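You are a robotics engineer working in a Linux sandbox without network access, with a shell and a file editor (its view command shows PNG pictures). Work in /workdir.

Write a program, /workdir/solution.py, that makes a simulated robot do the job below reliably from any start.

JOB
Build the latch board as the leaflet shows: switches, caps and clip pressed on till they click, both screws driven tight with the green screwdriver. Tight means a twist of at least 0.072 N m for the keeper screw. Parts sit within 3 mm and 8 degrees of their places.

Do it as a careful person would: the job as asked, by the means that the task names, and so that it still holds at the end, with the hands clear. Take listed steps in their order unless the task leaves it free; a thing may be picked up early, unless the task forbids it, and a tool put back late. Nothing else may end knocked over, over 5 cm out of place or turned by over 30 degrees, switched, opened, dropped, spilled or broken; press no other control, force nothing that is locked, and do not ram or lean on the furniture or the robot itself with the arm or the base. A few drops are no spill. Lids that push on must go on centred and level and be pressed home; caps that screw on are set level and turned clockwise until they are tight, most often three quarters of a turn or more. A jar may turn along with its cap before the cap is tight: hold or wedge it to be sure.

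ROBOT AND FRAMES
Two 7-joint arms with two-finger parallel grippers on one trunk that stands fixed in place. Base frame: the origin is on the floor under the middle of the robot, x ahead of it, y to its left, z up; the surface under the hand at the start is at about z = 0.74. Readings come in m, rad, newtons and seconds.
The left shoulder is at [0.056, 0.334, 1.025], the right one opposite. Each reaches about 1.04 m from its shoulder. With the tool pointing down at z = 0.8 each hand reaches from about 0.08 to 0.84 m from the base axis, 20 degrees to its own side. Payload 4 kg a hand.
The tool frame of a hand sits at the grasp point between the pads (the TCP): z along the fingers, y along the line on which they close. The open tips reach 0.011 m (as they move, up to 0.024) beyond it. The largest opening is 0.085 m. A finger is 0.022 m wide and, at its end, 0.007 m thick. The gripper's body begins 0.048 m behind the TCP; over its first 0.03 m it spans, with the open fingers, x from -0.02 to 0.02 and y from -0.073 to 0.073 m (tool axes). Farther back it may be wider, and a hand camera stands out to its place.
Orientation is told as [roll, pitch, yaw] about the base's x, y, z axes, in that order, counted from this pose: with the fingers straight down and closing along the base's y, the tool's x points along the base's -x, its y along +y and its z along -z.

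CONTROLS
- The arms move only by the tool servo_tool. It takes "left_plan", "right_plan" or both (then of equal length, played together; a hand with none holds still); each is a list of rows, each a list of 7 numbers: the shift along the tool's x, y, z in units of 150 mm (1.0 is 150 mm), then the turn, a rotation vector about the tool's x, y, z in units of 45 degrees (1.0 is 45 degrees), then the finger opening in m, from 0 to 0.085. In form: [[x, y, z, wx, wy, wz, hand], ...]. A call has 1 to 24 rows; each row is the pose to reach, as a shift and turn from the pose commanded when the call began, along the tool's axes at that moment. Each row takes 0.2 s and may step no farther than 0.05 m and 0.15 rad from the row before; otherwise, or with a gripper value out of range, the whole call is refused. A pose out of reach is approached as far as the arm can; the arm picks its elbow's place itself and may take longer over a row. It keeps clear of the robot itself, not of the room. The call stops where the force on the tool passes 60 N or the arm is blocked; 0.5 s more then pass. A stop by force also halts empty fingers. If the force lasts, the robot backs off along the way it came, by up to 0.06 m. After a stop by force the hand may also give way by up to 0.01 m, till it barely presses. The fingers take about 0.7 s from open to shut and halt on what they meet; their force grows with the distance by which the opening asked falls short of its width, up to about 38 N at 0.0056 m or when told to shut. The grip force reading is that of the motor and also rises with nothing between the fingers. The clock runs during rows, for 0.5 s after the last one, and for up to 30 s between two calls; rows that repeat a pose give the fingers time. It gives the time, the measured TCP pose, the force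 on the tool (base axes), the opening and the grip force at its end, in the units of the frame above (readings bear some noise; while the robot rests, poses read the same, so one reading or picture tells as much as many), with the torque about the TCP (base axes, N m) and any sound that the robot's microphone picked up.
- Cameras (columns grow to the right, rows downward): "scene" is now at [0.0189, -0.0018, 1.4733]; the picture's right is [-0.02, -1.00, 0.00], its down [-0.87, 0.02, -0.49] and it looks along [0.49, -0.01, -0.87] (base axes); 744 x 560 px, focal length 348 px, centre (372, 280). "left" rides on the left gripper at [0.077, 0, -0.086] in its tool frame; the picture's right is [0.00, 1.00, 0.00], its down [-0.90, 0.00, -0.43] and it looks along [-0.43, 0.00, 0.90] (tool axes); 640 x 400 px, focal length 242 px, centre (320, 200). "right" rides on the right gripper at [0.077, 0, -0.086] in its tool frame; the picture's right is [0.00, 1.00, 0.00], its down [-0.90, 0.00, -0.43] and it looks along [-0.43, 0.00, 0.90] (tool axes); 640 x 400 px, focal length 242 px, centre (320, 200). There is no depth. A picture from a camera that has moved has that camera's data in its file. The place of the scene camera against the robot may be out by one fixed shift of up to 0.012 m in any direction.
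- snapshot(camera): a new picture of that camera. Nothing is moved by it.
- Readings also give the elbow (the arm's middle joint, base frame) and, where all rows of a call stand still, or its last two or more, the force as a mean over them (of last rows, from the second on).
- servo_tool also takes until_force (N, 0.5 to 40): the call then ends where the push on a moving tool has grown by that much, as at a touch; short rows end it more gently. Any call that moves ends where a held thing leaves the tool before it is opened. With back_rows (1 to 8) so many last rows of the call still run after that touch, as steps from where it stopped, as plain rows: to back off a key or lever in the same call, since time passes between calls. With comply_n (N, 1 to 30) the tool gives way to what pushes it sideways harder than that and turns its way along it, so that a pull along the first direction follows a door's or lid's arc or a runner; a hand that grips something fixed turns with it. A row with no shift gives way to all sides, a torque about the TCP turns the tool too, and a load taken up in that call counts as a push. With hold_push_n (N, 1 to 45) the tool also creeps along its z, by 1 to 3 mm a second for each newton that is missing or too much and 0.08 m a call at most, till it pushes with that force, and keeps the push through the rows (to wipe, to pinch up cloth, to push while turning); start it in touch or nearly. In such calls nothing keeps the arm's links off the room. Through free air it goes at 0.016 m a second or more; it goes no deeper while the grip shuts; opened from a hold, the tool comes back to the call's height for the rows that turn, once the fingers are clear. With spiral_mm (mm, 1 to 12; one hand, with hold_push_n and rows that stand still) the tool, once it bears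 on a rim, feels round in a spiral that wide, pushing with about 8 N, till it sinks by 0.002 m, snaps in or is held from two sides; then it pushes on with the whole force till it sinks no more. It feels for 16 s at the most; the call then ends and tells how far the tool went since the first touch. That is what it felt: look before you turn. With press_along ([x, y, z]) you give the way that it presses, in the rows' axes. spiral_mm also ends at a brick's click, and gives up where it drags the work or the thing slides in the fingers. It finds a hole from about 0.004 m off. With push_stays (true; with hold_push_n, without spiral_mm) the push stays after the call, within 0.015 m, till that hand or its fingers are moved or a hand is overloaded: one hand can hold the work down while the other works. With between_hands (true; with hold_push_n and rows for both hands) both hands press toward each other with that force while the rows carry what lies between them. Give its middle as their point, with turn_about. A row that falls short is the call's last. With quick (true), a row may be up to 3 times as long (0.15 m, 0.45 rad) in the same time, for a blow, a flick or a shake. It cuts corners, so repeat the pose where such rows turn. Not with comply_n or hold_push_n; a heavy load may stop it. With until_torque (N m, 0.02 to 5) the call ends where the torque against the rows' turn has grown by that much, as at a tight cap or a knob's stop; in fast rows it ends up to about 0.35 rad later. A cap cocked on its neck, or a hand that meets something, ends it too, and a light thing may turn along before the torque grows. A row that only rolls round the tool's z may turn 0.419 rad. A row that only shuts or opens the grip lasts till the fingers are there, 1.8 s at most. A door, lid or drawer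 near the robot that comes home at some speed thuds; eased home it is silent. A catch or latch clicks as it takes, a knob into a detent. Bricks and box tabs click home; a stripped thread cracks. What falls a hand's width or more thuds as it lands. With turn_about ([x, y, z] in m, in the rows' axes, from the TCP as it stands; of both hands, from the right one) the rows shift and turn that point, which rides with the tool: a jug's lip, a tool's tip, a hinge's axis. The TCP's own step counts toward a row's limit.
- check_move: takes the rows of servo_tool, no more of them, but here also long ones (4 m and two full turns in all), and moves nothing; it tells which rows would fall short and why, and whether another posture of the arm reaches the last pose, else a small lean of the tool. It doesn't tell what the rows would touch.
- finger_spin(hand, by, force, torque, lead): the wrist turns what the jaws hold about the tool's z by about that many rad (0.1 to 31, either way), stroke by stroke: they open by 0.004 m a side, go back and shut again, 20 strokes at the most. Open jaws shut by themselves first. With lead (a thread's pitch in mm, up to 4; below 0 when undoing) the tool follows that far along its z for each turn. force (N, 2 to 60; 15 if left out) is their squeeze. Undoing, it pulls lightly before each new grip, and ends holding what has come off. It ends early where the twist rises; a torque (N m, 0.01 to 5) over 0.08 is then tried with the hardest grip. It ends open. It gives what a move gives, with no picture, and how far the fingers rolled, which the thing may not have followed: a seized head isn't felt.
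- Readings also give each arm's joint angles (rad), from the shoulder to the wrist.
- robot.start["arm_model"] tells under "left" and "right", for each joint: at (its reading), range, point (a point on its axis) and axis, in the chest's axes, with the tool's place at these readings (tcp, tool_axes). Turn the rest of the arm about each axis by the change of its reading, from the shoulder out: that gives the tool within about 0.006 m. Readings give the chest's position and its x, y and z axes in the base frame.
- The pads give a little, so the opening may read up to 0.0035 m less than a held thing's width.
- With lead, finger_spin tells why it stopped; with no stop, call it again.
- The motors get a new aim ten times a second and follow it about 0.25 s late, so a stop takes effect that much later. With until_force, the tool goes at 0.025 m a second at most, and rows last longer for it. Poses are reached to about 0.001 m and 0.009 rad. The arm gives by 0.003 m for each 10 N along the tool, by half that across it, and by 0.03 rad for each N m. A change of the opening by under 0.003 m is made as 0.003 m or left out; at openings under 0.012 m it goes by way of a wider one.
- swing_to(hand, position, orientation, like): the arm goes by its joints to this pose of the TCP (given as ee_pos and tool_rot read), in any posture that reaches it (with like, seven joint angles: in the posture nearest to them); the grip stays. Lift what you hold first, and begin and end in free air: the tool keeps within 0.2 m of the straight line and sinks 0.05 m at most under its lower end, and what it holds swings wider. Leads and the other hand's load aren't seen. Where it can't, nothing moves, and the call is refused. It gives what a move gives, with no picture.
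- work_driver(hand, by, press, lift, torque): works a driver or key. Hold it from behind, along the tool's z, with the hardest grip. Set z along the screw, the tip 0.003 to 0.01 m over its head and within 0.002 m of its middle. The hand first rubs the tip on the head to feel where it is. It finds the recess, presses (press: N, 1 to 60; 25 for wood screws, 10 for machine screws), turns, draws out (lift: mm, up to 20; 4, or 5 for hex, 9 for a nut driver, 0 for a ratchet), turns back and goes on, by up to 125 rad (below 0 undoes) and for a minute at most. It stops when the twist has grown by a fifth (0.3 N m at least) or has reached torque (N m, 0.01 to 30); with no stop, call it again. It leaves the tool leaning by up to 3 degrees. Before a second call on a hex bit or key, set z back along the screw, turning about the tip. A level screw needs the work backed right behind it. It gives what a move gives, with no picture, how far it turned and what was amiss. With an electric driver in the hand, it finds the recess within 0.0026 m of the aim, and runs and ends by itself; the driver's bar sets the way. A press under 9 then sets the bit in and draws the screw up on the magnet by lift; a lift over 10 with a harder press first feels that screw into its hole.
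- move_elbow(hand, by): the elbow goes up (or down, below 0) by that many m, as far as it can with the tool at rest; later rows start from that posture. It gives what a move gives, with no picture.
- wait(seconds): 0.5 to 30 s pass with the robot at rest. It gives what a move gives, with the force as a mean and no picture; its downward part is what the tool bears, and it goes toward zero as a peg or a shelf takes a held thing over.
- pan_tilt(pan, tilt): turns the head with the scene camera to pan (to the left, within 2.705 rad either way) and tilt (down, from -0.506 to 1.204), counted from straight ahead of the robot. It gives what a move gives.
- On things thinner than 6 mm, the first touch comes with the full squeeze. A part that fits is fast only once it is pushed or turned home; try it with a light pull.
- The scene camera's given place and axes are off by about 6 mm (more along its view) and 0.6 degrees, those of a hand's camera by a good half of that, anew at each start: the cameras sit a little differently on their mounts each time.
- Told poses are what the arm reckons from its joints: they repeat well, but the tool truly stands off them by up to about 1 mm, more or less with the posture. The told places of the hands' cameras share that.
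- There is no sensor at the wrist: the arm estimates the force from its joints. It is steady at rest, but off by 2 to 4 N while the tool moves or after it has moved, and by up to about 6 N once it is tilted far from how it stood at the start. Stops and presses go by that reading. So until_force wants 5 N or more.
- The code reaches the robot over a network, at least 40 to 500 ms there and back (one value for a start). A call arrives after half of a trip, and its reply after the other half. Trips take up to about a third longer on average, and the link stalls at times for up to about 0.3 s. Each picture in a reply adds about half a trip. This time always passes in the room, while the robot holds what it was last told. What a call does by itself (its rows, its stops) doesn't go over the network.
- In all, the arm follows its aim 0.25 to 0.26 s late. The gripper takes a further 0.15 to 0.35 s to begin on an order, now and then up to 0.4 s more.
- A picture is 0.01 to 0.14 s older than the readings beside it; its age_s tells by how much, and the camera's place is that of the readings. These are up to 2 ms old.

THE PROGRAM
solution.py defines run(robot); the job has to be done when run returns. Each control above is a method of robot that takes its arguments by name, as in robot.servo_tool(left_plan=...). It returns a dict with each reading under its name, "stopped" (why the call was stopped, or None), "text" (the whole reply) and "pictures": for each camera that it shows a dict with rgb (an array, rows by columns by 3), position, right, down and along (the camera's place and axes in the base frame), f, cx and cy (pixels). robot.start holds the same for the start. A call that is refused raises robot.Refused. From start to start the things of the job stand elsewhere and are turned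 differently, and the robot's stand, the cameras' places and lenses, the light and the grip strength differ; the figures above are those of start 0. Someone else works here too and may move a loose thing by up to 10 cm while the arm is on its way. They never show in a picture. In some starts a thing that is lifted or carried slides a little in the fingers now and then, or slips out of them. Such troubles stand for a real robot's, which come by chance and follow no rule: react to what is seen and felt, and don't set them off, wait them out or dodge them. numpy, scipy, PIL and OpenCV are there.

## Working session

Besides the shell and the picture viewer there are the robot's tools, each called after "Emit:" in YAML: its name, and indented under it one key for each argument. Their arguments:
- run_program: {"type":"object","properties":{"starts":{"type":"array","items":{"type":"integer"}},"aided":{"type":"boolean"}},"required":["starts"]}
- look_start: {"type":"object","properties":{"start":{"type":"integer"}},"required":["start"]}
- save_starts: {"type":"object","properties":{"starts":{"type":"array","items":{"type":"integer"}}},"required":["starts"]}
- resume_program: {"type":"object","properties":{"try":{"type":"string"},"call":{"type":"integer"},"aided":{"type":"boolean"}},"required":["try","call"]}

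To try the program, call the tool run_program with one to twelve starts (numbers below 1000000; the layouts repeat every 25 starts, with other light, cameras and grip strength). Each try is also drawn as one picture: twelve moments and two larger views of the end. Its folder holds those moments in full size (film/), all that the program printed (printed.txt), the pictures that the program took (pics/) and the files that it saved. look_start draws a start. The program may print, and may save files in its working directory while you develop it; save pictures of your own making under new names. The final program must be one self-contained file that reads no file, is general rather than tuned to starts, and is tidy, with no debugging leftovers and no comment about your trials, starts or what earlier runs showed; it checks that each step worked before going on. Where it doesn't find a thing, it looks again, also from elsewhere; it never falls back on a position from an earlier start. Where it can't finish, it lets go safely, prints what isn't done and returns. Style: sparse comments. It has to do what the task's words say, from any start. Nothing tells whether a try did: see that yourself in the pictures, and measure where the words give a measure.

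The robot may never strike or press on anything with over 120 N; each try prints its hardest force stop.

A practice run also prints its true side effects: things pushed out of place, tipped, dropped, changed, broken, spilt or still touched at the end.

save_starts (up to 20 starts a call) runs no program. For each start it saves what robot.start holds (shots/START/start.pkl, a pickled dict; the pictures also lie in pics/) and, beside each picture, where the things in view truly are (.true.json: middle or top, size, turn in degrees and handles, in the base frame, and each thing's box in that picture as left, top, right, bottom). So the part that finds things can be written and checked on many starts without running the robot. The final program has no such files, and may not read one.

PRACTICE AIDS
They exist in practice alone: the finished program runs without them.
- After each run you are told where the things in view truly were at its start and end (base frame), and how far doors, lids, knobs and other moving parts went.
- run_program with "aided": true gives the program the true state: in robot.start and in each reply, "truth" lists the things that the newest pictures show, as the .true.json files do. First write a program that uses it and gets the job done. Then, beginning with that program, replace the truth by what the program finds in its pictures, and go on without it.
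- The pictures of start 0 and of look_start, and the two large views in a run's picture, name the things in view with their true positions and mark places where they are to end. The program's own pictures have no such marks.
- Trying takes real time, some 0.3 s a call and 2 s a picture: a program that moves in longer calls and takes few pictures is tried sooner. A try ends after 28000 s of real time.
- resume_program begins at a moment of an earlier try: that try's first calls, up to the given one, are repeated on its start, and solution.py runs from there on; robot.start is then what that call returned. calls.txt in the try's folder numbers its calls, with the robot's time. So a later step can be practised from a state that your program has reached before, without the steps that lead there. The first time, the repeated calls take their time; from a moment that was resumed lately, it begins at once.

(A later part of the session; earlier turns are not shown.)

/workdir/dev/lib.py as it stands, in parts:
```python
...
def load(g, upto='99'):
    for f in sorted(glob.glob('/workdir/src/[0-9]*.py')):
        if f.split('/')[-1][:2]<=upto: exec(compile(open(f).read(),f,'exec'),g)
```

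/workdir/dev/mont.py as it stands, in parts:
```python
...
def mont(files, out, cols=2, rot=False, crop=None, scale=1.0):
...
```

```bash
cd /workdir; cat dev/lib.py dev/base0.py dev/fit_all.py dev/fit_parts.py dev/dimfit.py dev/mont.py dev/top.py
```

```text
import glob, sys, pickle
sys.path.insert(0,'/workdir/dev')
from mont import mont
def load(g, upto='99'):
    for f in sorted(glob.glob('/workdir/src/[0-9]*.py')):
        if f.split('/')[-1][:2]<=upto: exec(compile(open(f).read(),f,'exec'),g)
import numpy as np, pickle, time
from scipy.spatial.transform import Rotation as Rot
DOWN = np.diag([-1.0, 1.0, -1.0])
CAM_P = np.array([0.077, 0, -0.086])
def rpy2R(rpy): return Rot.from_euler('xyz', rpy).as_matrix() @ DOWN
def R2rpy(R): return Rot.from_matrix(R @ DOWN.T).as_euler('xyz')
class Arm:
    def __init__(s, robot, name):
        s.robot, s.name = robot, name
        s.take(robot.start); s.grip = min(0.085, s.opening)
    def take(s, r):
        n = s.name
        s.r = r
        s.p = np.array(r[n+'_ee_pos']); s.R = rpy2R(r[n+'_tool_rot']); s.opening = r[n+'_opening']
        s.F = np.array(r[n+'_wrist_force']); s.q = np.array(r[n+'_joint angles'])
        return r
    def rows(s, p, R, grip, step=0.045, turn=0.14, n=None):
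        d = s.R.T @ (np.asarray(p) - s.p); w = Rot.from_matrix(s.R.T @ R).as_rotvec()
        n = n or max(1, int(np.ceil(max(np.linalg.norm(d)/step, np.linalg.norm(w)/turn))))
        return [[*map(float, d*k/n/0.15), *map(float, w*k/n/(np.pi/4)), float(grip)] for k in range(1, n+1)]
    def move(s, p=None, R=None, grip=None, step=0.045, turn=0.14, hold=0, **kw):
        p = s.p if p is None else p; R = s.R if R is None else R
        if grip is not None: s.grip = grip
        while True:
            rows = s.rows(p, R, s.grip, step, turn)
            last = len(rows) + hold <= 24
            rows = (rows + rows[-1:]*hold) if last else rows[:min(24, len(rows)-1)]
            r = s.take(s.robot.servo_tool(**{s.name+'_plan': rows}, **kw))
            if last or r['stopped']: return r
    def snap(s):
        r = s.robot.snapshot(camera=s.name)
        return r['pictures'][s.name]
from dimfit import *
import fit_board
o=pickle.load(open('/workdir/runs/003_start0/e2.pkl','rb'))
kf=[k for k,e in enumerate(o) if e['tag']=='fing']; kb=[k for k,e in enumerate(o) if e['tag']=='board']
V={k:View(o[k]['pic']) for k in kf+kb}
for k in kb: V[k].blind[235:]=1
P,_,_=pickle.load(open('/tmp/board.pkl','rb')); P.update(by2=50,by=46,bx=104,ph=6.6,tx=94,ty=30,sy=30,s0=-58,s1=0,s2=58,px=11.1,l0=-36,l1=24,ly=0,g0=-53,g1=7,gy=0,d0=-45,d1=35,dy=-30,cx=72,cy=0,kx=84,ky=-30)
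class Lines:
    def __init__(s,lines,gap=0.5):
        pt=[spread(np.array(a)*MM,np.array(b)*MM,gap*MM) for l in lines for a,b in zip(l[:-1],l[1:])]
        s.points=np.vstack([p for p,t in pt]); s.along=np.vstack([t for p,t in pt]); s.n1=s.n2=s.along*0; s.corners=s.points
    def outline(s,eye): return np.arange(len(s.points))
def board(P):
    sh=fit_board.make(P); keep=(sh.points[:,1]<0.045)&(sh.points[:,2]>-0.001)
    for a in ('points','along','n1','n2','sharp'): setattr(sh,a,getattr(sh,a)[keep])
    return sh
bd=[k for k in P if k not in('br','by2','lip','liph','fx','fy','fz','ax','ay','ai','aj','ah','tx','ty')]
P.update(a=11,t=6.6,L=37.5,sil=1.4,h1=2.5,h2=0.0,h3=0.0,hc=3.3,oy_=0,dz=0,nz=-48,nx=20,vz=-51,vy=6,ny=12)
def pad(P,s):
    g=type('G',(),P)
    tip=[(8,0,-g.h2),(4,0,-g.h3),(0,0,0),(-4,0,-g.h3),(-8,0,-g.h2)]
    return Lines([tip,[(-g.a,0,-5),(-g.a,0,-g.L+1)],[(g.a,s*.6,-g.hc),(g.a,s*(g.t-.6),-g.hc)],[(g.a,s*g.t,-4),(g.a,s*g.t,-12)],[(g.a,s*g.sil,-4),(g.a,s*g.sil,-g.L+1)],[(g.a,s*2,-g.L),(g.a,s*4.5,-g.L)],[(-g.a,s*.3,-g.L),(-g.a,s*1.5,-g.L)]])
pd=['t','L','sil','hc']
mk={'p':(lambda P:pad(P,1),pd),'m':(lambda P:pad(P,-1),pd),'b':(board,bd)}
S={k:1 for k in pd+bd+['oy_']}
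add6(P,S,'left',3,.25,(0,2.1,1.7,0,0,0)); add6(P,S,'right',3,.25,(4,2,0,0,0,0)); 
P.update(leftx=-1.7,lefty=.2,leftz=1.5,rightx=2.5,righty=2,rightz=-1)
for a in ('left','right'): add6(P,S,'B'+a,3,.2)
for k in kb: add6(P,S,f'_{k}',.25,.04)
B0=pose([0.644,0.069,0.75],rot([0,0,-np.pi/2]))
def place(P):
    out=[]
    for k in kf+kb:
        a=o[k]['arm']; tool=V[k].told@inv(X6(P,a)@CAM0)
        if k in kf:
            w=o[k]['w']*1000
            out+=[(V[k],n,tool@pose(np.array([0,sg*(w/2+P['oy_']),tipz(w)+P['dz']])*MM)) for n,sg in (('p',1),('m',-1))]
        else: out.append((V[k],'b',tool@X6(P,f'_{k}')@CAM0@inv(V[k].told)@B0@X6(P,'B'+a)))
    return out
if __name__=='__main__':
    P=bundle(mk,place,P,S,rounds=(6,5,4,3,2,1.5,1.5))
    
    pickle.dump(P,open('/tmp/all.pkl','wb'))
    pl=place(P)
    mont([overlay(V[kf[i]],[(mk[n][0](P),T) for v,n,T in pl[2*i:2*i+2]],box=b,s=5,gamma=0.5) for i,b in ((0,(150,225,250,335)),(4,(270,215,370,325)),(8,(230,215,330,325)),(6,(380,225,480,335)))],'/tmp/a.png',4)
from rectparts import *
G=lambda P:type('G',(),P)
def switch(P):
    g=G(P)
    S=[prism(rect(-g.a,g.a,-g.b,g.b,1.5),0,g.h),box(g.bx-g.bw,g.bx+g.bw,-g.by,-g.b,g.bz-g.bh,g.bz+g.bh)]+[box(g.a,g.tl,y-.4,y+.4,g.t0,g.t1) for y in (g.y0,g.y1)]
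    return Shape(S,[(level(oval(s*g.px,-s*g.py,g.r,16),g.h),EZ) for s in (1,-1)],0.5)
def lever(P):
    g=G(P)
    return Shape([prism(oval(0,0,g.R,32),0,g.h),box(-g.L,0,-g.w,g.w,0,g.h),box(-g.L,-g.L+g.fw,g.w,g.fl,0,g.h)],[(level(oval(0,0,g.r),g.h),EZ)],0.5)
def cap(P):
    g=G(P); return Shape([lathe([(0,g.R),(g.h-g.c,g.R),(g.h,g.R-g.c)],n=32)],gap=0.5)
def slide(P):
    g=G(P); S=[prism(rect(-g.a,g.a,-g.b,g.b,2),0,g.h)]
    for x in (g.x0,g.x1):
        S+=[box(x-g.w,x+g.w,-g.l,-g.b,0,g.h),prism(np.array([(x+g.w,-g.l),(x+g.w+g.k,-g.m-1.5),(x+g.w+g.k,-g.m),(x+g.w,-g.m)]),0,g.h)]
    return Shape(S,[(level(rect(x-g.sa,x+g.sa,-g.sb,g.sb),g.h),EZ) for x in (g.s0,g.s1)])
def bar(P):
    g=G(P); return Shape([prism(rect(-g.a,g.a,-g.b,g.b,2.5),0,g.h)],[(level(oval(x,0,g.r,16),g.h),EZ) for x in (-g.s,g.s)])
def clip(P):
    g=G(P); return Shape([box(-g.a,g.a,-g.b,g.b,0,g.m),box(-g.a,g.a,g.b-g.t,g.b,g.m,g.h),box(-g.a,g.a,-g.b,g.t-g.b,g.m,g.h)],gap=0.5)
def rest(P):
    g=G(P); return Shape([box(-g.a,g.a,-g.b,g.b,0,g.h)],[(level(oval(x,0,g.r,16),g.h),EZ) for x in (g.x0,g.x1)])
def screw(P):
    g=G(P); return Shape([lathe([(-g.L,g.r),(0,g.r)],n=16),lathe([(0,g.R),(g.h-1,g.R),(g.h,g.R-1)])],gap=0.4)
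def spring(P):
    g=G(P); return Shape([lathe([(-g.L,g.r),(g.L,g.r)])],gap=0.4)
LIE=turn(EY,np.pi/2)
J={'grey':(switch,dict(a=13.9,b=8,h=10.3,bx=-7,bw=1.4,by=10.5,bz=5.15,bh=2,tl=22.9,y0=-4,y1=4,t0=2.8,t1=7.5,px=11.1,py=5.15,r=1.55),TP(.617,.299,.74,-178)@pose([-.0045,.002,0])),
'lever':(lever,dict(R=8,h=9,L=33,w=3.5,fw=7,fl=16,r=3.3),TP(.417,.224,.74,-12)@pose([.0125,-.004,0])),
'cap':(cap,dict(R=7,h=10,c=1),TP(.508,.3,.74,0)),
'slide':(slide,dict(a=66,b=8,h=9,x0=-59,x1=51,w=3.3,l=26,k=8,m=18,sa=4,sb=3.25,s0=-45.5,s1=35),TP(.542,.4,.74,-166)@pose([0,.009,0])),
'bar':(bar,dict(a=101,b=6,h=8,r=2.6,s=94),TP(.787,-.095,.74,89)),
'clip':(clip,dict(a=7,b=7,m=9,h=18,t=3),TP(.753,-.236,.747,153)@LIE@pose([0,0,-.009])),
'rest':(rest,dict(a=55,b=18,h=18,x0=-37,x1=-3,r=2.6),TP(.605,-.145,.74,-90)),
'screw':(screw,dict(L=16,r=2,R=4,h=4),TP(.528,.093,.743,16)@turn(EY,81*DEG)@pose([0,0,.006])),
'spring':(spring,dict(L=11,r=5),TP(.716,-.169,.745,4)@LIE)}
J['red']=(switch,J['grey'][1],TP(.682,.264,.74,154)@pose([-.0045,.002,0]))
ims=[]
for tag in sys.argv[1:]:
    mkf,D,T0=J[tag]; ks=[k for k,e in enumerate(o) if e['tag']==tag]; vs=[view(k) for k in ks]
    best=None
    for a in (range(0,360,15) if tag in('screw',) else [0]):
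        c=apply(T0,mkf(D).corners).mean(0) if tag=='clip' else apply(T0,[0,0,-.006])
        T1=pose(c)@turn(EZ,a*DEG)@pose(-c)@T0
        T1,f=fit(mkf(D),T1,vs,slack([3,3,1],[.1,.1,3]),reaches=(8,6,4,3,2,2))
        if best is None or f>best[0]: best=f,T1,a
    f,T0,a=best; print(tag,f,a,T0[:3,3]*1000)
    Q=dict(D); S={k:.7 for k in D}; add6(Q,S,'T',2,[.1,.1,2] if tag not in('screw','spring') else 2)
    for k in ks: add6(Q,S,f'_{k}',[.25,.25,.15],0)
    place=lambda Q:[(v,'s',pose(T0[:3,3])@X6(Q,'T')@X6(Q,f'_{k}')@pose(R=T0[:3,:3])) for k,v in zip(ks,vs)]
    Q=bundle({'s':(mkf,list(D))},place,Q,S,rounds=(3,2,2,1.5,1.5))
    if tag not in('slide','bar','rest'): ims+=[overlay(v,[(mkf(Q),T)],s=4) for v,_,T in place(Q)[:3:2]]
mont(ims,'/tmp/a.png',5)
from lib import *
load(globals(),'20')
from scipy.spatial import cKDTree
from scipy.optimize import least_squares
np.set_printoptions(precision=3,suppress=True,linewidth=200)
def overlay(view, items, box=None, s=4, gamma=0.8):
    im=(np.clip(view.rgb/255,0,1)**gamma*255).astype('u1')
    pts=[view.pixels(apply(T,sh.points[visible_edges(sh,T,view)])) for sh,T in items]
    if box is None:
        a=np.vstack(pts); box=(max(0,int(a[:,0].min())-10),max(0,int(a[:,1].min())-10),int(a[:,0].max())+10,int(a[:,1].max())+10)
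    im=cv2.resize(im[box[1]:box[3],box[0]:box[2]],None,fx=s,fy=s,interpolation=cv2.INTER_CUBIC)
    for p in pts:
        for u,v in (p+0.5-box[:2])*s:
            if 0<=v<im.shape[0] and 0<=u<im.shape[1]: cv2.circle(im,(int(u),int(v)),0 if s<4 else 1,(0,255,255),-1)
    return im
def dimfit(make, P, free, views, Ts, rounds=(3,2,1.5,1.5), sl=slack(3,1), prior=3.0):
    """make(P)->Shape; each view has its own pose"""
    Ts=list(Ts); P=dict(P); P0=dict(P)
    for reach in rounds:
        sh=make(P); A=[];b=[];W=[];meas=[]
        for i,v in enumerate(views):
            idx=visible_edges(sh,Ts[i],v)
            pts,off,cl,pull,ln=edge_terms(sh,Ts[i],v,idx,reach)
            meas.append((idx,pts,off,cl*ln,pull))
        D=[]
        for k in free:
            Q=dict(P); Q[k]+=0.05; s2=make(Q)
            f=lambda s:np.c_[s.points*1000,s.along*3,(s.n1+s.n2)*1.5]
            d,j=cKDTree(f(s2)).query(f(sh))
            dv=s2.points[j]-sh.points; dv-=sh.along*np.sum(dv*sh.along,1)[:,None]
            dv[np.linalg.norm(dv,axis=1)>0.00015]=0
            D.append(dv/0.05)
        n=len(free); m=n+6*len(views)
        for i,(idx,pts,off,w,pull) in enumerate(meas):
            J=np.zeros((len(idx),m))
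            for a in range(n): J[:,a]=np.sum(pull*(D[a][idx]@Ts[i][:3,:3].T),1)
            J[:,n+6*i:n+6*i+6]=np.c_[pull,np.cross(pts-Ts[i][:3,3],pull)]*sl
            A.append(J);b.append(off);W.append(w)
        A=np.vstack(A);b=np.concatenate(b);W=np.concatenate(W); x=np.zeros(m)
        reg=np.r_[np.full(n,1/prior**2),np.ones(m-n)]
        for _ in range(5):
            w=W/(1+((b-A@x)/(0.35*reach))**2)**2
            H=(A.T*w)@A+np.diag(reg); x=np.linalg.solve(H,(A.T*w)@b)
        for a,k in enumerate(free): P[k]+=x[a]
        for i in range(len(views)):
            d=x[n+6*i:n+6*i+6]*sl; Ts[i]=pose(Ts[i][:3,3]+d[:3],rot(d[3:])@Ts[i][:3,:3])
        r=b-A@x; print('reach',reach,'rms',np.sqrt(np.average(r**2,weights=w)).round(3),'mad',np.median(abs(r[W>.3])).round(3))
    sd=np.sqrt(np.diag(np.linalg.inv(H)))*0.4
    print(' '.join(f'{k}={P[k]:.2f}({sd[a]:.2f})' for a,k in enumerate(free)))
    return P,Ts

def X6(P,k): return pose(np.array([P[k+a] for a in 'xyz'])*MM, rot(np.array([P[k+a] for a in 'uvw'])*DEG))
def add6(P,S,k,st,sr,init=(0,)*6):
    for a,s,v in zip('xyzuvw',np.r_[np.broadcast_to(st,3),np.broadcast_to(sr,3)],init):
        P[k+a]=v
        if s>0: S[k+a]=s
def bundle(makers, place, P, S, rounds=(3,2,1.5,1.5), show=None):
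    """makers: name->(fn(P), [dims]); place(P)->[(view,name,T in view's world)]; S: name->prior sigma"""
    P=dict(P); P0=dict(P); free=list(S); sg=np.array([S[k] for k in free])
    for reach in rounds:
        sh={n:m(P) for n,(m,d) in makers.items()}; pl=place(P); meas=[]
        for v,n,T in pl:
            idx=visible_edges(sh[n],T,v); meas.append((idx,*edge_terms(sh[n],T,v,idx,reach)))
        A=[np.zeros((len(m[0]),len(free))) for m in meas]
        f=lambda s:np.c_[s.points*1000,s.along*3,(s.n1+s.n2)*1.5]
        for a,k in enumerate(free):
            Q=dict(P); Q[k]+=0.05; D={}
            for n,(m,d) in makers.items():
                if k in d:
                    s2=m(Q); j=cKDTree(f(s2)).query(f(sh[n]))[1]
                    dv=s2.points[j]-sh[n].points; dv-=sh[n].along*np.sum(dv*sh[n].along,1)[:,None]
                    dv[np.linalg.norm(dv,axis=1)>0.00015]=0; D[n]=dv
            for i,((v,n,T),(_,_,T2)) in enumerate(zip(pl,place(Q))):
                idx,pts,off,cl,pull,ln=meas[i]
                if n in D or not np.array_equal(T,T2):
                    A[i][:,a]=np.sum(pull*(apply(T2,sh[n].points[idx]+(D[n][idx] if n in D else 0))-pts),1)/0.05
        A=np.vstack(A); b=np.concatenate([m[2] for m in meas]); W=np.concatenate([m[3]*m[5] for m in meas]); x=np.zeros(len(free))
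        cur=np.array([P[k]-P0[k] for k in free])
        for _ in range(5):
            w=W/(1+((b-A@x)/(0.35*reach))**2)**2
            H=(A.T*w)@A+np.diag(1/sg**2); x=np.linalg.solve(H,(A.T*w)@b-cur/sg**2)
        for a,k in enumerate(free): P[k]+=x[a]
        r=b-A@x; print('reach',reach,'rms',np.sqrt(np.average(r**2,weights=w)).round(3),'mad',np.median(abs(r[W>.3])).round(3),end='; ')
    sd=np.sqrt(np.diag(np.linalg.inv(H)))
    print('\n'+' '.join(f'{k}={P[k]:.2f}' + (f'({sd[a]:.1f})' if sd[a]>0.15 else '') for a,k in enumerate(free) if not k.startswith('_')))
    return P
CAM0=pose([0.0766,0,-0.0861],np.array([[0,1,0],[-np.cos(0.4445),0,-np.sin(0.4445)],[-np.sin(0.4445),0,np.cos(0.4445)]]).T)
def tipz(w): return 11.0+np.sqrt(57.5**2-(w/2-5.7)**2)-44.0
import sys
from PIL import Image
def mont(files, out, cols=2, rot=False, crop=None, scale=1.0):
    ims=[Image.open(f).convert('RGB') if isinstance(f,str) else Image.fromarray(f) for f in files]
    if crop: ims=[i.crop(crop) for i in ims]
    if rot: ims=[i.rotate(180) for i in ims]
    if scale!=1: ims=[i.resize((int(i.width*scale),int(i.height*scale)),Image.BICUBIC) for i in ims]
    w=max(i.width for i in ims); h=max(i.height for i in ims)
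    W=Image.new('RGB',(w*cols,h*((len(ims)+cols-1)//cols)))
    for k,i in enumerate(ims): W.paste(i,((k%cols)*w,(k//cols)*h))
    W.save(out)
import numpy as np, cv2, pickle, sys
from PIL import Image
def topview(c, z=0.745, x=(0.25,0.95), y=(-0.55,0.55), res=0.0017):
    X,Y=np.meshgrid(np.arange(x[1],x[0],-res),np.arange(y[1],y[0],-res),indexing='ij')
    P=np.stack([X,Y,np.full_like(X,z)],-1)-np.array(c['position'])
    d=P@np.array(c['along']); u=P@np.array(c['right'])/d*c['f']+c['cx']-.5; v=P@np.array(c['down'])/d*c['f']+c['cy']-.5
    return cv2.remap(c['rgb'],u.astype('f4'),v.astype('f4'),cv2.INTER_CUBIC)
if __name__=='__main__':
    from mont import mont
    ims=[]
    for i in map(int,sys.argv[1:]):
        s=pickle.load(open(f'shots/{i}/start.pkl','rb'))
        t=np.ascontiguousarray(topview(s['pictures']['scene'])); t=np.clip(t*(130/np.median(t[...,1])),0,255).astype('u1')
        for sy in (0.334,-0.334):
            cv2.circle(t,(int((0.55-sy)/0.0017),int((0.95-0.058)/0.0017)),int(0.73/0.0017),(255,255,0),1)
        cv2.putText(t,str(i),(5,25),0,1,(255,255,255),2)
        ims.append(t)
    mont(ims,'/tmp/a.png',3)
```

View /workdir/start0/pics/000_scene.png

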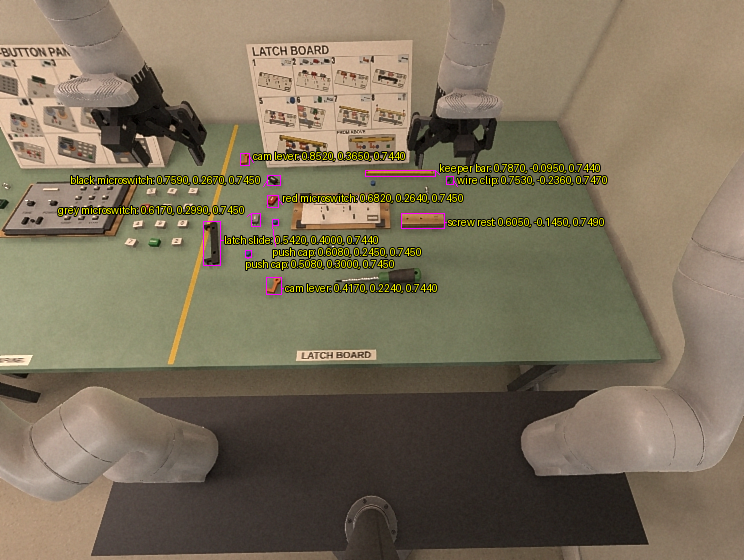

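```bash
cd /workdir; ls runs/002_start0/pics runs/003_start0/pics | head -90; cat dev/e2.py; cat dev/fit_board.py; cat dev/rectparts.py; cat shots/0/pics/*scene*.true.json | head -c 3500
```

```text
runs/002_start0/pics:
000_left.json
000_left.png
000_right.json
000_right.png
000_scene.json
000_scene.png
003_right.json
003_right.png
006_right.json
006_right.png
008_right.json
008_right.png
010_right.json
010_right.png
013_right.json
013_right.png
015_right.json
015_right.png
018_right.json
018_right.png
020_right.json
020_right.png
022_right.json
022_right.png
025_right.json
025_right.png
027_right.json
027_right.png
029_right.json
029_right.png
032_right.json
032_right.png
034_right.json
034_right.png
036_right.json
036_right.png
039_right.json
039_right.png
041_right.json
041_right.png
044_right.json
044_right.png

runs/003_start0/pics:
000_left.json
000_left.png
000_right.json
000_right.png
000_scene.json
000_scene.png
006_left.json
006_left.png
010_left.json
010_left.png
013_left.json
013_left.png
017_left.json
017_left.png
020_left.json
020_left.png
024_left.json
024_left.png
028_left.json
028_left.png
030_left.json
030_left.png
033_left.json
033_left.png
035_left.json
035_left.png
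038_left.json
038_left.png
040_left.json
040_left.png
043_left.json
043_left.png
045_left.json
045_left.png
048_left.json
048_left.png
050_left.json
050_left.png
053_left.json
053_left.png
055_left.json
055_left.png
058_left.json
058_left.png
060_left.json
def Ryp(yaw, pitch=0): return Rot.from_euler('yz',[np.radians(pitch),np.radians(yaw)]).as_matrix() @ DOWN
def run(robot):
    L, Rr = Arm(robot,'left'), Arm(robot,'right')
    out=[]
    def look(a, tgt, yaw, pitch, off, tag):
        R = Ryp(yaw,pitch); p = np.array(tgt) - R @ np.array(off)
        r = a.move(p, R)
        print(tag, yaw, pitch, ((a.p-p)*1000).round(1), np.degrees(Rot.from_matrix(a.R@R.T).as_rotvec()).round(2), r['stopped'], a.q)
        pic=a.snap()
        out.append(dict(tag=tag,arm=a.name,p=a.p.copy(),R=a.R.copy(),w=a.opening,q=a.q.copy(),pic=pic))
    def up(a,z=0.86): a.move([a.p[0],a.p[1],z])
    Rr.move([0.4,-0.4,1.0])
    L.move([0.45,0.3,0.9])
    for w in (0.085,0.06,0.04,0.025,0.015,0.0):
        L.move(grip=w,hold=3); look(L,[0.33,0.28,0.74],0,0,[0,0,0.1],'fing')
    L.move(grip=0.085,hold=3)
    yaws=[0,90,180,270]
    for tag,t in (('lever',(0.417,0.224)),('slide',(0.542,0.4)),('cap',(0.508,0.3)),('grey',(0.617,0.299)),('red',(0.682,0.264)),('screw',(0.528,0.093))):
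        for y in yaws: look(L,[*t,0.745],y,0,[0.035,0,0.035],tag)
        yaws=yaws[::-1]
    up(L)
    for y in (0,90,180,270): look(L,[0.645,0.10,0.75],y,0,[0.02,0,0.07],'board')
    for y in (270,180,90,0): look(L,[0.645,0.14,0.75],y,0,[0.03,0,0.045],'board')
    up(L); L.move([0.4,0.45,0.95])
    Rr.move([0.4,-0.3,0.9])
    for w in (0.085,0.06,0.04,0.025,0.015,0.0):
        Rr.move(grip=w,hold=3); look(Rr,[0.38,-0.35,0.74],0,0,[0,0,0.1],'fing')
    Rr.move(grip=0.085,hold=3)
    for y in (0,-90,-180,-270): look(Rr,[0.605,-0.145,0.755],y,0,[0.035,0,0.035],'rest')
    for y in (-270,-180,-90,0): look(Rr,[0.43,-0.03,0.755],y,0,[0.035,0,0.06],'driver')
    for y,pt in ((0,-15),(-90,0),(-180,20)): look(Rr,[0.716,-0.169,0.745],y,pt,[0.035,0,0.04],'spring')
    for y,pt in ((-180,20),(-90,0),(0,-15)): look(Rr,[0.753,-0.236,0.745],y,pt,[0.035,0,0.04],'clip')
    up(Rr)
    look(Rr,[0.787,-0.095,0.745],0,-15,[0.0,0,0.06],'bar')
    look(Rr,[0.787,-0.01,0.745],0,-25,[0.01,0,0.04],'bar')
    for y,pt in ((0,-10),(-90,15),(-180,15)): look(Rr,[0.645,0.02,0.75],y,pt,[0.02,0,0.06],'board')
    pickle.dump(out, open('e2.pkl','wb'))
from dimfit import *
o=pickle.load(open('/workdir/runs/003_start0/e2.pkl','rb'))
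P=dict(bx=105,by=48,br=4,s0=-59,s1=0,s2=59,sy=29,px=11.1,py=5.15,pr=1.4,ph=7,ox=17,oy=11,ow=0.6,tx=95,ty=29,tr=6.5,th=11,thr=2.6,
 l0=-36,l1=25,ly=-2,lr=3,lh=16,g0=-53,g1=8,gy=-2,gd=6,gr=1.4,gh=5,d0=-45,d1=36,dy=-32,dr=3,dh=16,cx=74,cy=-2,cw=3,ch=6,kx=86.5,ky=-32.5,ka=15,kb=8.5,kw=3,kh=5,lip=2,liph=3,
 fx=129,fy=61,fz=-4,ax=118.5,ay=61,ai=90,aj=35,ah=3)
P.update(by=47.8,by2=49,s0=-58.45,s1=0.26,s2=58.95,sy=29.1,px=11.2,py=5.16,pr=1.25,ph=6.8,ox=16.7,oy=10.6,ow=0.7,ty=29.18,tr=6.93,thr=2.76,l0=-36.27,l1=24.47,ly=-1.11,lr=2.93,lh=14.9,g0=-53.44,g1=7.35,gy=-1.18,gd=5.87,gh=4.3,d0=-45.34,d1=35.62,dy=-31.5,dr=2.93,dh=15,cx=73,cy=-1.19,ch=4.9,kx=85.36,ky=-31.58,kw=3.2,kh=3.8,lip=2,liph=2)
def make(P):
    g=type('G',(),P)
    S=[prism(rect(-g.bx,g.bx,-g.by,g.by2,g.br),-3,0)]; M=[]
    for x in (g.s0,g.s1,g.s2):
        S+=[prism(oval(x+s*g.px,g.sy-s*g.py,g.pr,16),0,g.ph) for s in (-1,1)]
        M+=[(level(rect(x-g.ox-w,x+g.ox+w,g.sy-g.oy-w,g.sy+g.oy+w,1.5+w),0.01),EZ) for w in (-g.ow,g.ow)]
    for s in (-1,1):
        S.append(prism(oval(s*g.tx,g.ty,g.tr),0,g.th)); M.append((level(oval(s*g.tx,g.ty,g.thr,16),g.th),EZ))
    S+=[prism(oval(x,g.ly,g.lr),0,g.lh) for x in (g.l0,g.l1)]
    S+=[prism(oval(x,g.gy+s*g.gd,g.gr,16),0,g.gh) for x in (g.g0,g.g1) for s in (-1,1)]
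    S+=[prism(oval(x,g.dy,g.dr),0,g.dh) for x in (g.d0,g.d1)]
    S.append(box(g.cx-g.cw,g.cx+g.cw,g.cy-g.cw,g.cy+g.cw,0,g.ch))
    x0,x1,y0,y1=g.kx-g.ka,g.kx+g.ka,g.ky-g.kb,g.ky+g.kb
    S+=[box(x0,x1,y0,y0+g.kw,0,g.kh),box(x0,x1,y1-g.kw,y1,0,g.kh),box(x0,x0+g.kw,y0+g.kw,y1-g.kw,0,g.kh),box(x1-g.kw,x1,y0+g.kw,y1-g.kw,0,g.kh)]
    S.append(box(-101,101,g.by2-g.lip,g.by2,0,g.liph))
    return Shape(S,M)
if __name__=='__main__':
    ks=[k for k,e in enumerate(o) if e['tag']=='board']
    views=[View(o[k]['pic']) for k in ks]
    for v in views: v.blind[235:]=1
    T0=pose([0.645,0.07,0.749],rot([0,0,-np.pi/2]))
    sh=make(P); print(len(sh.points))
    Ts=[]
    for v in views:
        T,f=fit(sh,T0,[v],slack(3,0.1),reaches=(8,6,4,3,2,2));T,f=fit(sh,T,[v],slack(3,0.3),reaches=(3,2,2)); Ts.append(T); print(T[:3,3]*1000,rotvec(T@inv(T0))/DEG,f)
    free=[k for k in P if k not in('br','by','bx','fx','fy','fz','ax','ay','ai','aj','ah')]
    P,Ts=dimfit(make,P,free,views,Ts,rounds=(3,2,2,1.5,1.5),sl=slack(3,0.3))
    for k,T in zip(ks,Ts): print(o[k]['arm'],T[:3,3]*1000,rotvec(T@inv(T0))/DEG)
    pickle.dump((P,ks,Ts),open('/tmp/board.pkl','wb'))
    mont([overlay(views[i],[(make(P),Ts[i])],s=4) for i in (5,7)],'/tmp/a.png',1)
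from dimfit import *
o=pickle.load(open('/workdir/runs/003_start0/e2.pkl','rb')); P=pickle.load(open('/tmp/all.pkl','rb'))
def view(k):
    v=View(o[k]['pic'],inv(CAM0)@X6(P,o[k]['arm'])@CAM0); v.blind[238:]=1; return v
def rectify(v,T,xr,yr,res):
    X,Y=np.meshgrid(np.arange(xr[0],xr[1],res),np.arange(yr[1],yr[0],-res))
    uv=v.pixels(apply(T,np.stack([X,Y,X*0],-1)*MM)).astype('f4')
    t=(np.clip(cv2.remap(v.rgb,uv[...,0],uv[...,1],cv2.INTER_CUBIC)/255,0,1)**.6*255).astype('u1')
    for x in range(int(xr[0]/10)*10,int(xr[1]),10):
        u=int((x-xr[0])/res); cv2.line(t,(u,0),(u,10),(255,255,0)); cv2.putText(t,str(x),(u-10,24),0,0.4,(255,255,0))
    for y in range(int(yr[0]/10)*10,int(yr[1]),10):
        u=int((yr[1]-y)/res); cv2.line(t,(0,u),(10,u),(255,255,0)); cv2.putText(t,str(y),(12,u+4),0,0.4,(255,255,0))
    return t
def TP(x,y,z,a): return pose([x,y,z],rot([0,0,a*DEG]))
if __name__=='__main__':
    print([(k,e['tag']) for k,e in enumerate(o)][44:60])
    mont([rectify(view(10),TP(.542,.4,.748,-166),(-75,75),(-25,25),.1),rectify(view(49),TP(.43,-.03,.755,93),(-115,115),(-22,22),.153),rectify(view(59),TP(.787,-.095,.747,89),(-35,115),(-12,12),.1)],'/tmp/a.png',1)
{"time_s": 0.0, "things": [{"name": "cam lever", "centre": [0.417, 0.224, 0.744], "size": [0.041, 0.024, 0.009], "yaw": -12.0, "tilt": 0, "foot_top_z": [0.74, 0.749], "box": [266, 277, 281, 294]}, {"name": "cam lever", "centre": [0.852, 0.365, 0.744], "size": [0.041, 0.024, 0.009], "yaw": 9.0, "tilt": 0, "foot_top_z": [0.74, 0.749], "box": [240, 153, 249, 165]}, {"name": "latch slide", "centre": [0.542, 0.4, 0.744], "size": [0.132, 0.034, 0.009], "yaw": -166.0, "tilt": 0, "foot_top_z": [0.74, 0.749], "box": [203, 221, 220, 265]}, {"name": "return spring", "centre": [0.716, -0.169, 0.745], "size": [0.022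, 0.01, 0.01], "yaw": 4.0, "tilt": 0, "foot_top_z": [0.74, 0.75]}, {"name": "keeper bar", "centre": [0.787, -0.095, 0.744], "size": [0.202, 0.012, 0.008], "yaw": 89.0, "tilt": 0, "foot_top_z": [0.74, 0.748], "box": [365, 170, 435, 176]}, {"name": "black microswitch", "centre": [0.759, 0.267, 0.745], "size": [0.037, 0.02, 0.01], "yaw": -128.0, "tilt": 0, "foot_top_z": [0.74, 0.75], "box": [267, 175, 280, 185]}, {"name": "red microswitch", "centre": [0.682, 0.264, 0.745], "size": [0.037, 0.02, 0.01], "yaw": 154.0, "tilt": 0, "foot_top_z": [0.74, 0.75], "box": [267, 195, 278, 207]}, {"name": "grey microswitch", "centre": [0.617, 0.299, 0.745], "size": [0.037, 0.02, 0.01], "yaw": -178.0, "tilt": 0, "foot_top_z": [0.74, 0.75], "box": [251, 213, 260, 226]}, {"name": "push cap", "centre": [0.745, -0.017, 0.745], "size": [0.014, 0.014, 0.01], "yaw": 166.0, "tilt": 0, "foot_top_z": [0.74, 0.75]}, {"name": "push cap", "centre": [0.608, 0.245, 0.745], "size": [0.014, 0.014, 0.01], "yaw": 118.0, "tilt": 0, "foot_top_z": [0.74, 0.75], "box": [272, 219, 278, 225]}, {"name": "push cap", "centre": [0.541, 0.039, 0.745], "size": [0.014, 0.014, 0.01], "yaw": 137.0, "tilt": 0, "foot_top_z": [0.74, 0.75]}, {"name": "push cap", "centre": [0.508, 0.3, 0.745], "size": [0.014, 0.014, 0.01], "yaw": 147.0, "tilt": 0, "foot_top_z": [0.74, 0.75], "box": [245, 250, 251, 257]}, {"name": "wire clip", "centre": [0.753, -0.236, 0.747], "size": [0.014, 0.014, 0.018], "yaw": 153.0, "tilt": 90, "foot_top_z": [0.74, 0.754], "box": [446, 176, 453, 184]}, {"name": "keeper screw", "centre": [0.472, 0.086, 0.743], "size": [0.009, 0.009, 0.02], "yaw": 158.0, "tilt": 81, "foot_top_z": [0.736, 0.75]}, {"name": "keeper screw", "centre": [0.528, 0.093, 0.743], "size": [0.009, 0.009, 0.02], "yaw": 16.0, "tilt": 81, "foot_top_z":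 [0.736, 0.75]}, {"name": "screw rest", "centre": [0.605, -0.145, 0.749], "size": [0.11, 0.036, 0.018], "yaw": -90.0, "tilt": 0, "foot_top_z": [0.74, 0.758], "box": [401, 213, 444, 228]}]}
```

```bash
cd /workdir/dev; cat > /tmp/m.py <<'E'
import sys; sys.path.insert(0,'/workdir/dev')
from lib import *
o=pickle.load(open('/workdir/runs/003_start0/e2.pkl','rb'))
print([(k,e['tag']) for k,e in enumerate(o)])
mont([o[k]['pic']['rgb'] for k in (26,30,49,44,56,52)],'/tmp/a.png',2)
E
python /tmp/m.py; python -c "
import pickle
s=pickle.load(open('/workdir/shots/0/start.pkl','rb'))
print(s.keys()); print(s['arm_model']); print(s['text'][:1500])"
```

```text
[(0, 'fing'), (1, 'fing'), (2, 'fing'), (3, 'fing'), (4, 'fing'), (5, 'fing'), (6, 'lever'), (7, 'lever'), (8, 'lever'), (9, 'lever'), (10, 'slide'), (11, 'slide'), (12, 'slide'), (13, 'slide'), (14, 'cap'), (15, 'cap'), (16, 'cap'), (17, 'cap'), (18, 'grey'), (19, 'grey'), (20, 'grey'), (21, 'grey'), (22, 'red'), (23, 'red'), (24, 'red'), (25, 'red'), (26, 'screw'), (27, 'screw'), (28, 'screw'), (29, 'screw'), (30, 'board'), (31, 'board'), (32, 'board'), (33, 'board'), (34, 'board'), (35, 'board'), (36, 'board'), (37, 'board'), (38, 'fing'), (39, 'fing'), (40, 'fing'), (41, 'fing'), (42, 'fing'), (43, 'fing'), (44, 'rest'), (45, 'rest'), (46, 'rest'), (47, 'rest'), (48, 'driver'), (49, 'driver'), (50, 'driver'), (51, 'driver'), (52, 'spring'), (53, 'spring'), (54, 'spring'), (55, 'clip'), (56, 'clip'), (57, 'clip'), (58, 'bar'), (59, 'bar'), (60, 'board'), (61, 'board'), (62, 'board')]
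dict_keys(['stopped', 'text', 'time', 'left_ee_pos', 'left_tool_rot', 'left_wrist_force', 'left_moment', 'left_opening', 'left_grip_force', 'left_joint angles', 'left_elbow', 'right_ee_pos', 'right_tool_rot', 'right_wrist_force', 'right_moment', 'right_opening', 'right_grip_force', 'right_joint angles', 'right_elbow', 'chest position', 'chest axes', 'head pan, tilt', 'pictures', 'arm_model'])
{'left': {'at': [-0.76096, 0.60999, -1.35438, 1.44461, 0.59411, 1.54933, 2.58012], 'range': [[-3.05433, 3.05433], [-2.19911, 2.19911], [-3.05433, 3.05433], [0.03491, 2.53073], [-3.05433, 3.05433], [-2.04204, 2.04204], [-3.05433, 3.05433]], 'point': [[0.06, 0.33, -0.1284], [0.0563, 0.3339, 0.0], [0.1392, 0.4216, 0.1724], [0.2237, 0.5002, 0.3484], [0.3975, 0.385, 0.3481], [0.4871, 0.3285, 0.3461], [0.4874, 0.3282, 0.1786]], 'axis': [[0.0, 0.0, -1.0], [-0.6897, 0.7241, 0.0], [0.4148, 0.3951, 0.8197], [0.4316, 0.7076, -0.5595], [0.8469, -0.5314, -0.0189], [0.5315, 0.847, 0.0002], [0.0023, -0.0012, -1.0]], 'slides': [False, False, False, False, False, False, False], 'tcp': [0.4877, 0.328, 0.0366], 'tool_axes': [[-1.0, -0.001, -0.0023], [-0.001, 1.0, -0.0012], [0.0023, -0.0012, -1.0]]}, 'right': {'at': [-0.02513, 0.57194, -0.70337, 1.31493, 0.36146, 1.38021, 2.47558], 'range': [[-3.05433, 3.05433], [-2.19911, 2.19911], [-3.05433, 3.05433], [0.03491, 2.53073], [-3.05433, 3.05433], [-2.04204, 2.04204], [-3.05433, 3.05433]], 'point': [[0.06, -0.33, -0.1284], [0.0599, -0.3354, 0.0], [0.1735, -0.3446, 0.1769], [0.284, -0.3425, 0.356], [0.4418, -0.2112, 0.3194], [0.5236, -0.1468, 0.2996], [0.5235, -0.1459, 0.1322]], 'axis': [[0.0, 0.0, 1.0], [0.0251, 0.9997, 0.0], [-0.5411, 0.0136, -0.8408], [-0.5245, 0.7761, 0.3501], [-0.7729, -0.6065, 0.1865], [-0.6169, 0.787, 0.0029], [-0.0005, -0.0041, 1.0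]], 'slides': [False, False, False, False, False, False, False], 'tcp': [0.5236, -0.1454, -0.0099], 'tool_axes': [[-1.0, 0.0011, -0.0005], [0.0011, 1.0, 0.0041], [0.0005, 0.0041, -1.0]]}}
time: 0.0
left_ee_pos: [0.4876, 0.3282, 1.0613]
left_tool_rot: [-0.002, -0.002, 0.002]
left_wrist_force: [0.0, 0.0, 0.0]
left_moment: [0.0, 0.0, 0.0]
left_opening: 0.0853
left_grip_force: 0.0
left_joint angles: [-0.761, 0.611, -1.354, 1.445, 0.593, 1.55, 2.58]
left_elbow: [0.223, 0.5, 1.3731]
right_ee_pos: [0.5236, -0.1451, 1.0148]
right_tool_rot: [0.004, 0.0, 0.0]
right_wrist_force: [0.0, 0.0, 0.0]
right_moment: [0.0, 0.0, 0.0]
right_opening: 0.0853
right_grip_force: 0.1
right_joint angles: [-0.024, 0.572, -0.703, 1.314, 0.361, 1.381, 2.475]
right_elbow: [0.284, -0.3421, 1.381]
chest position: [0.0, -0.0, 1.0248]
chest axes: [[1.0, 0.0004, 0.0], [-0.0004, 1.0, 0.0], [0.0, 0.0, 1.0]]
head pan, tilt: [-0.023, 1.054]
```

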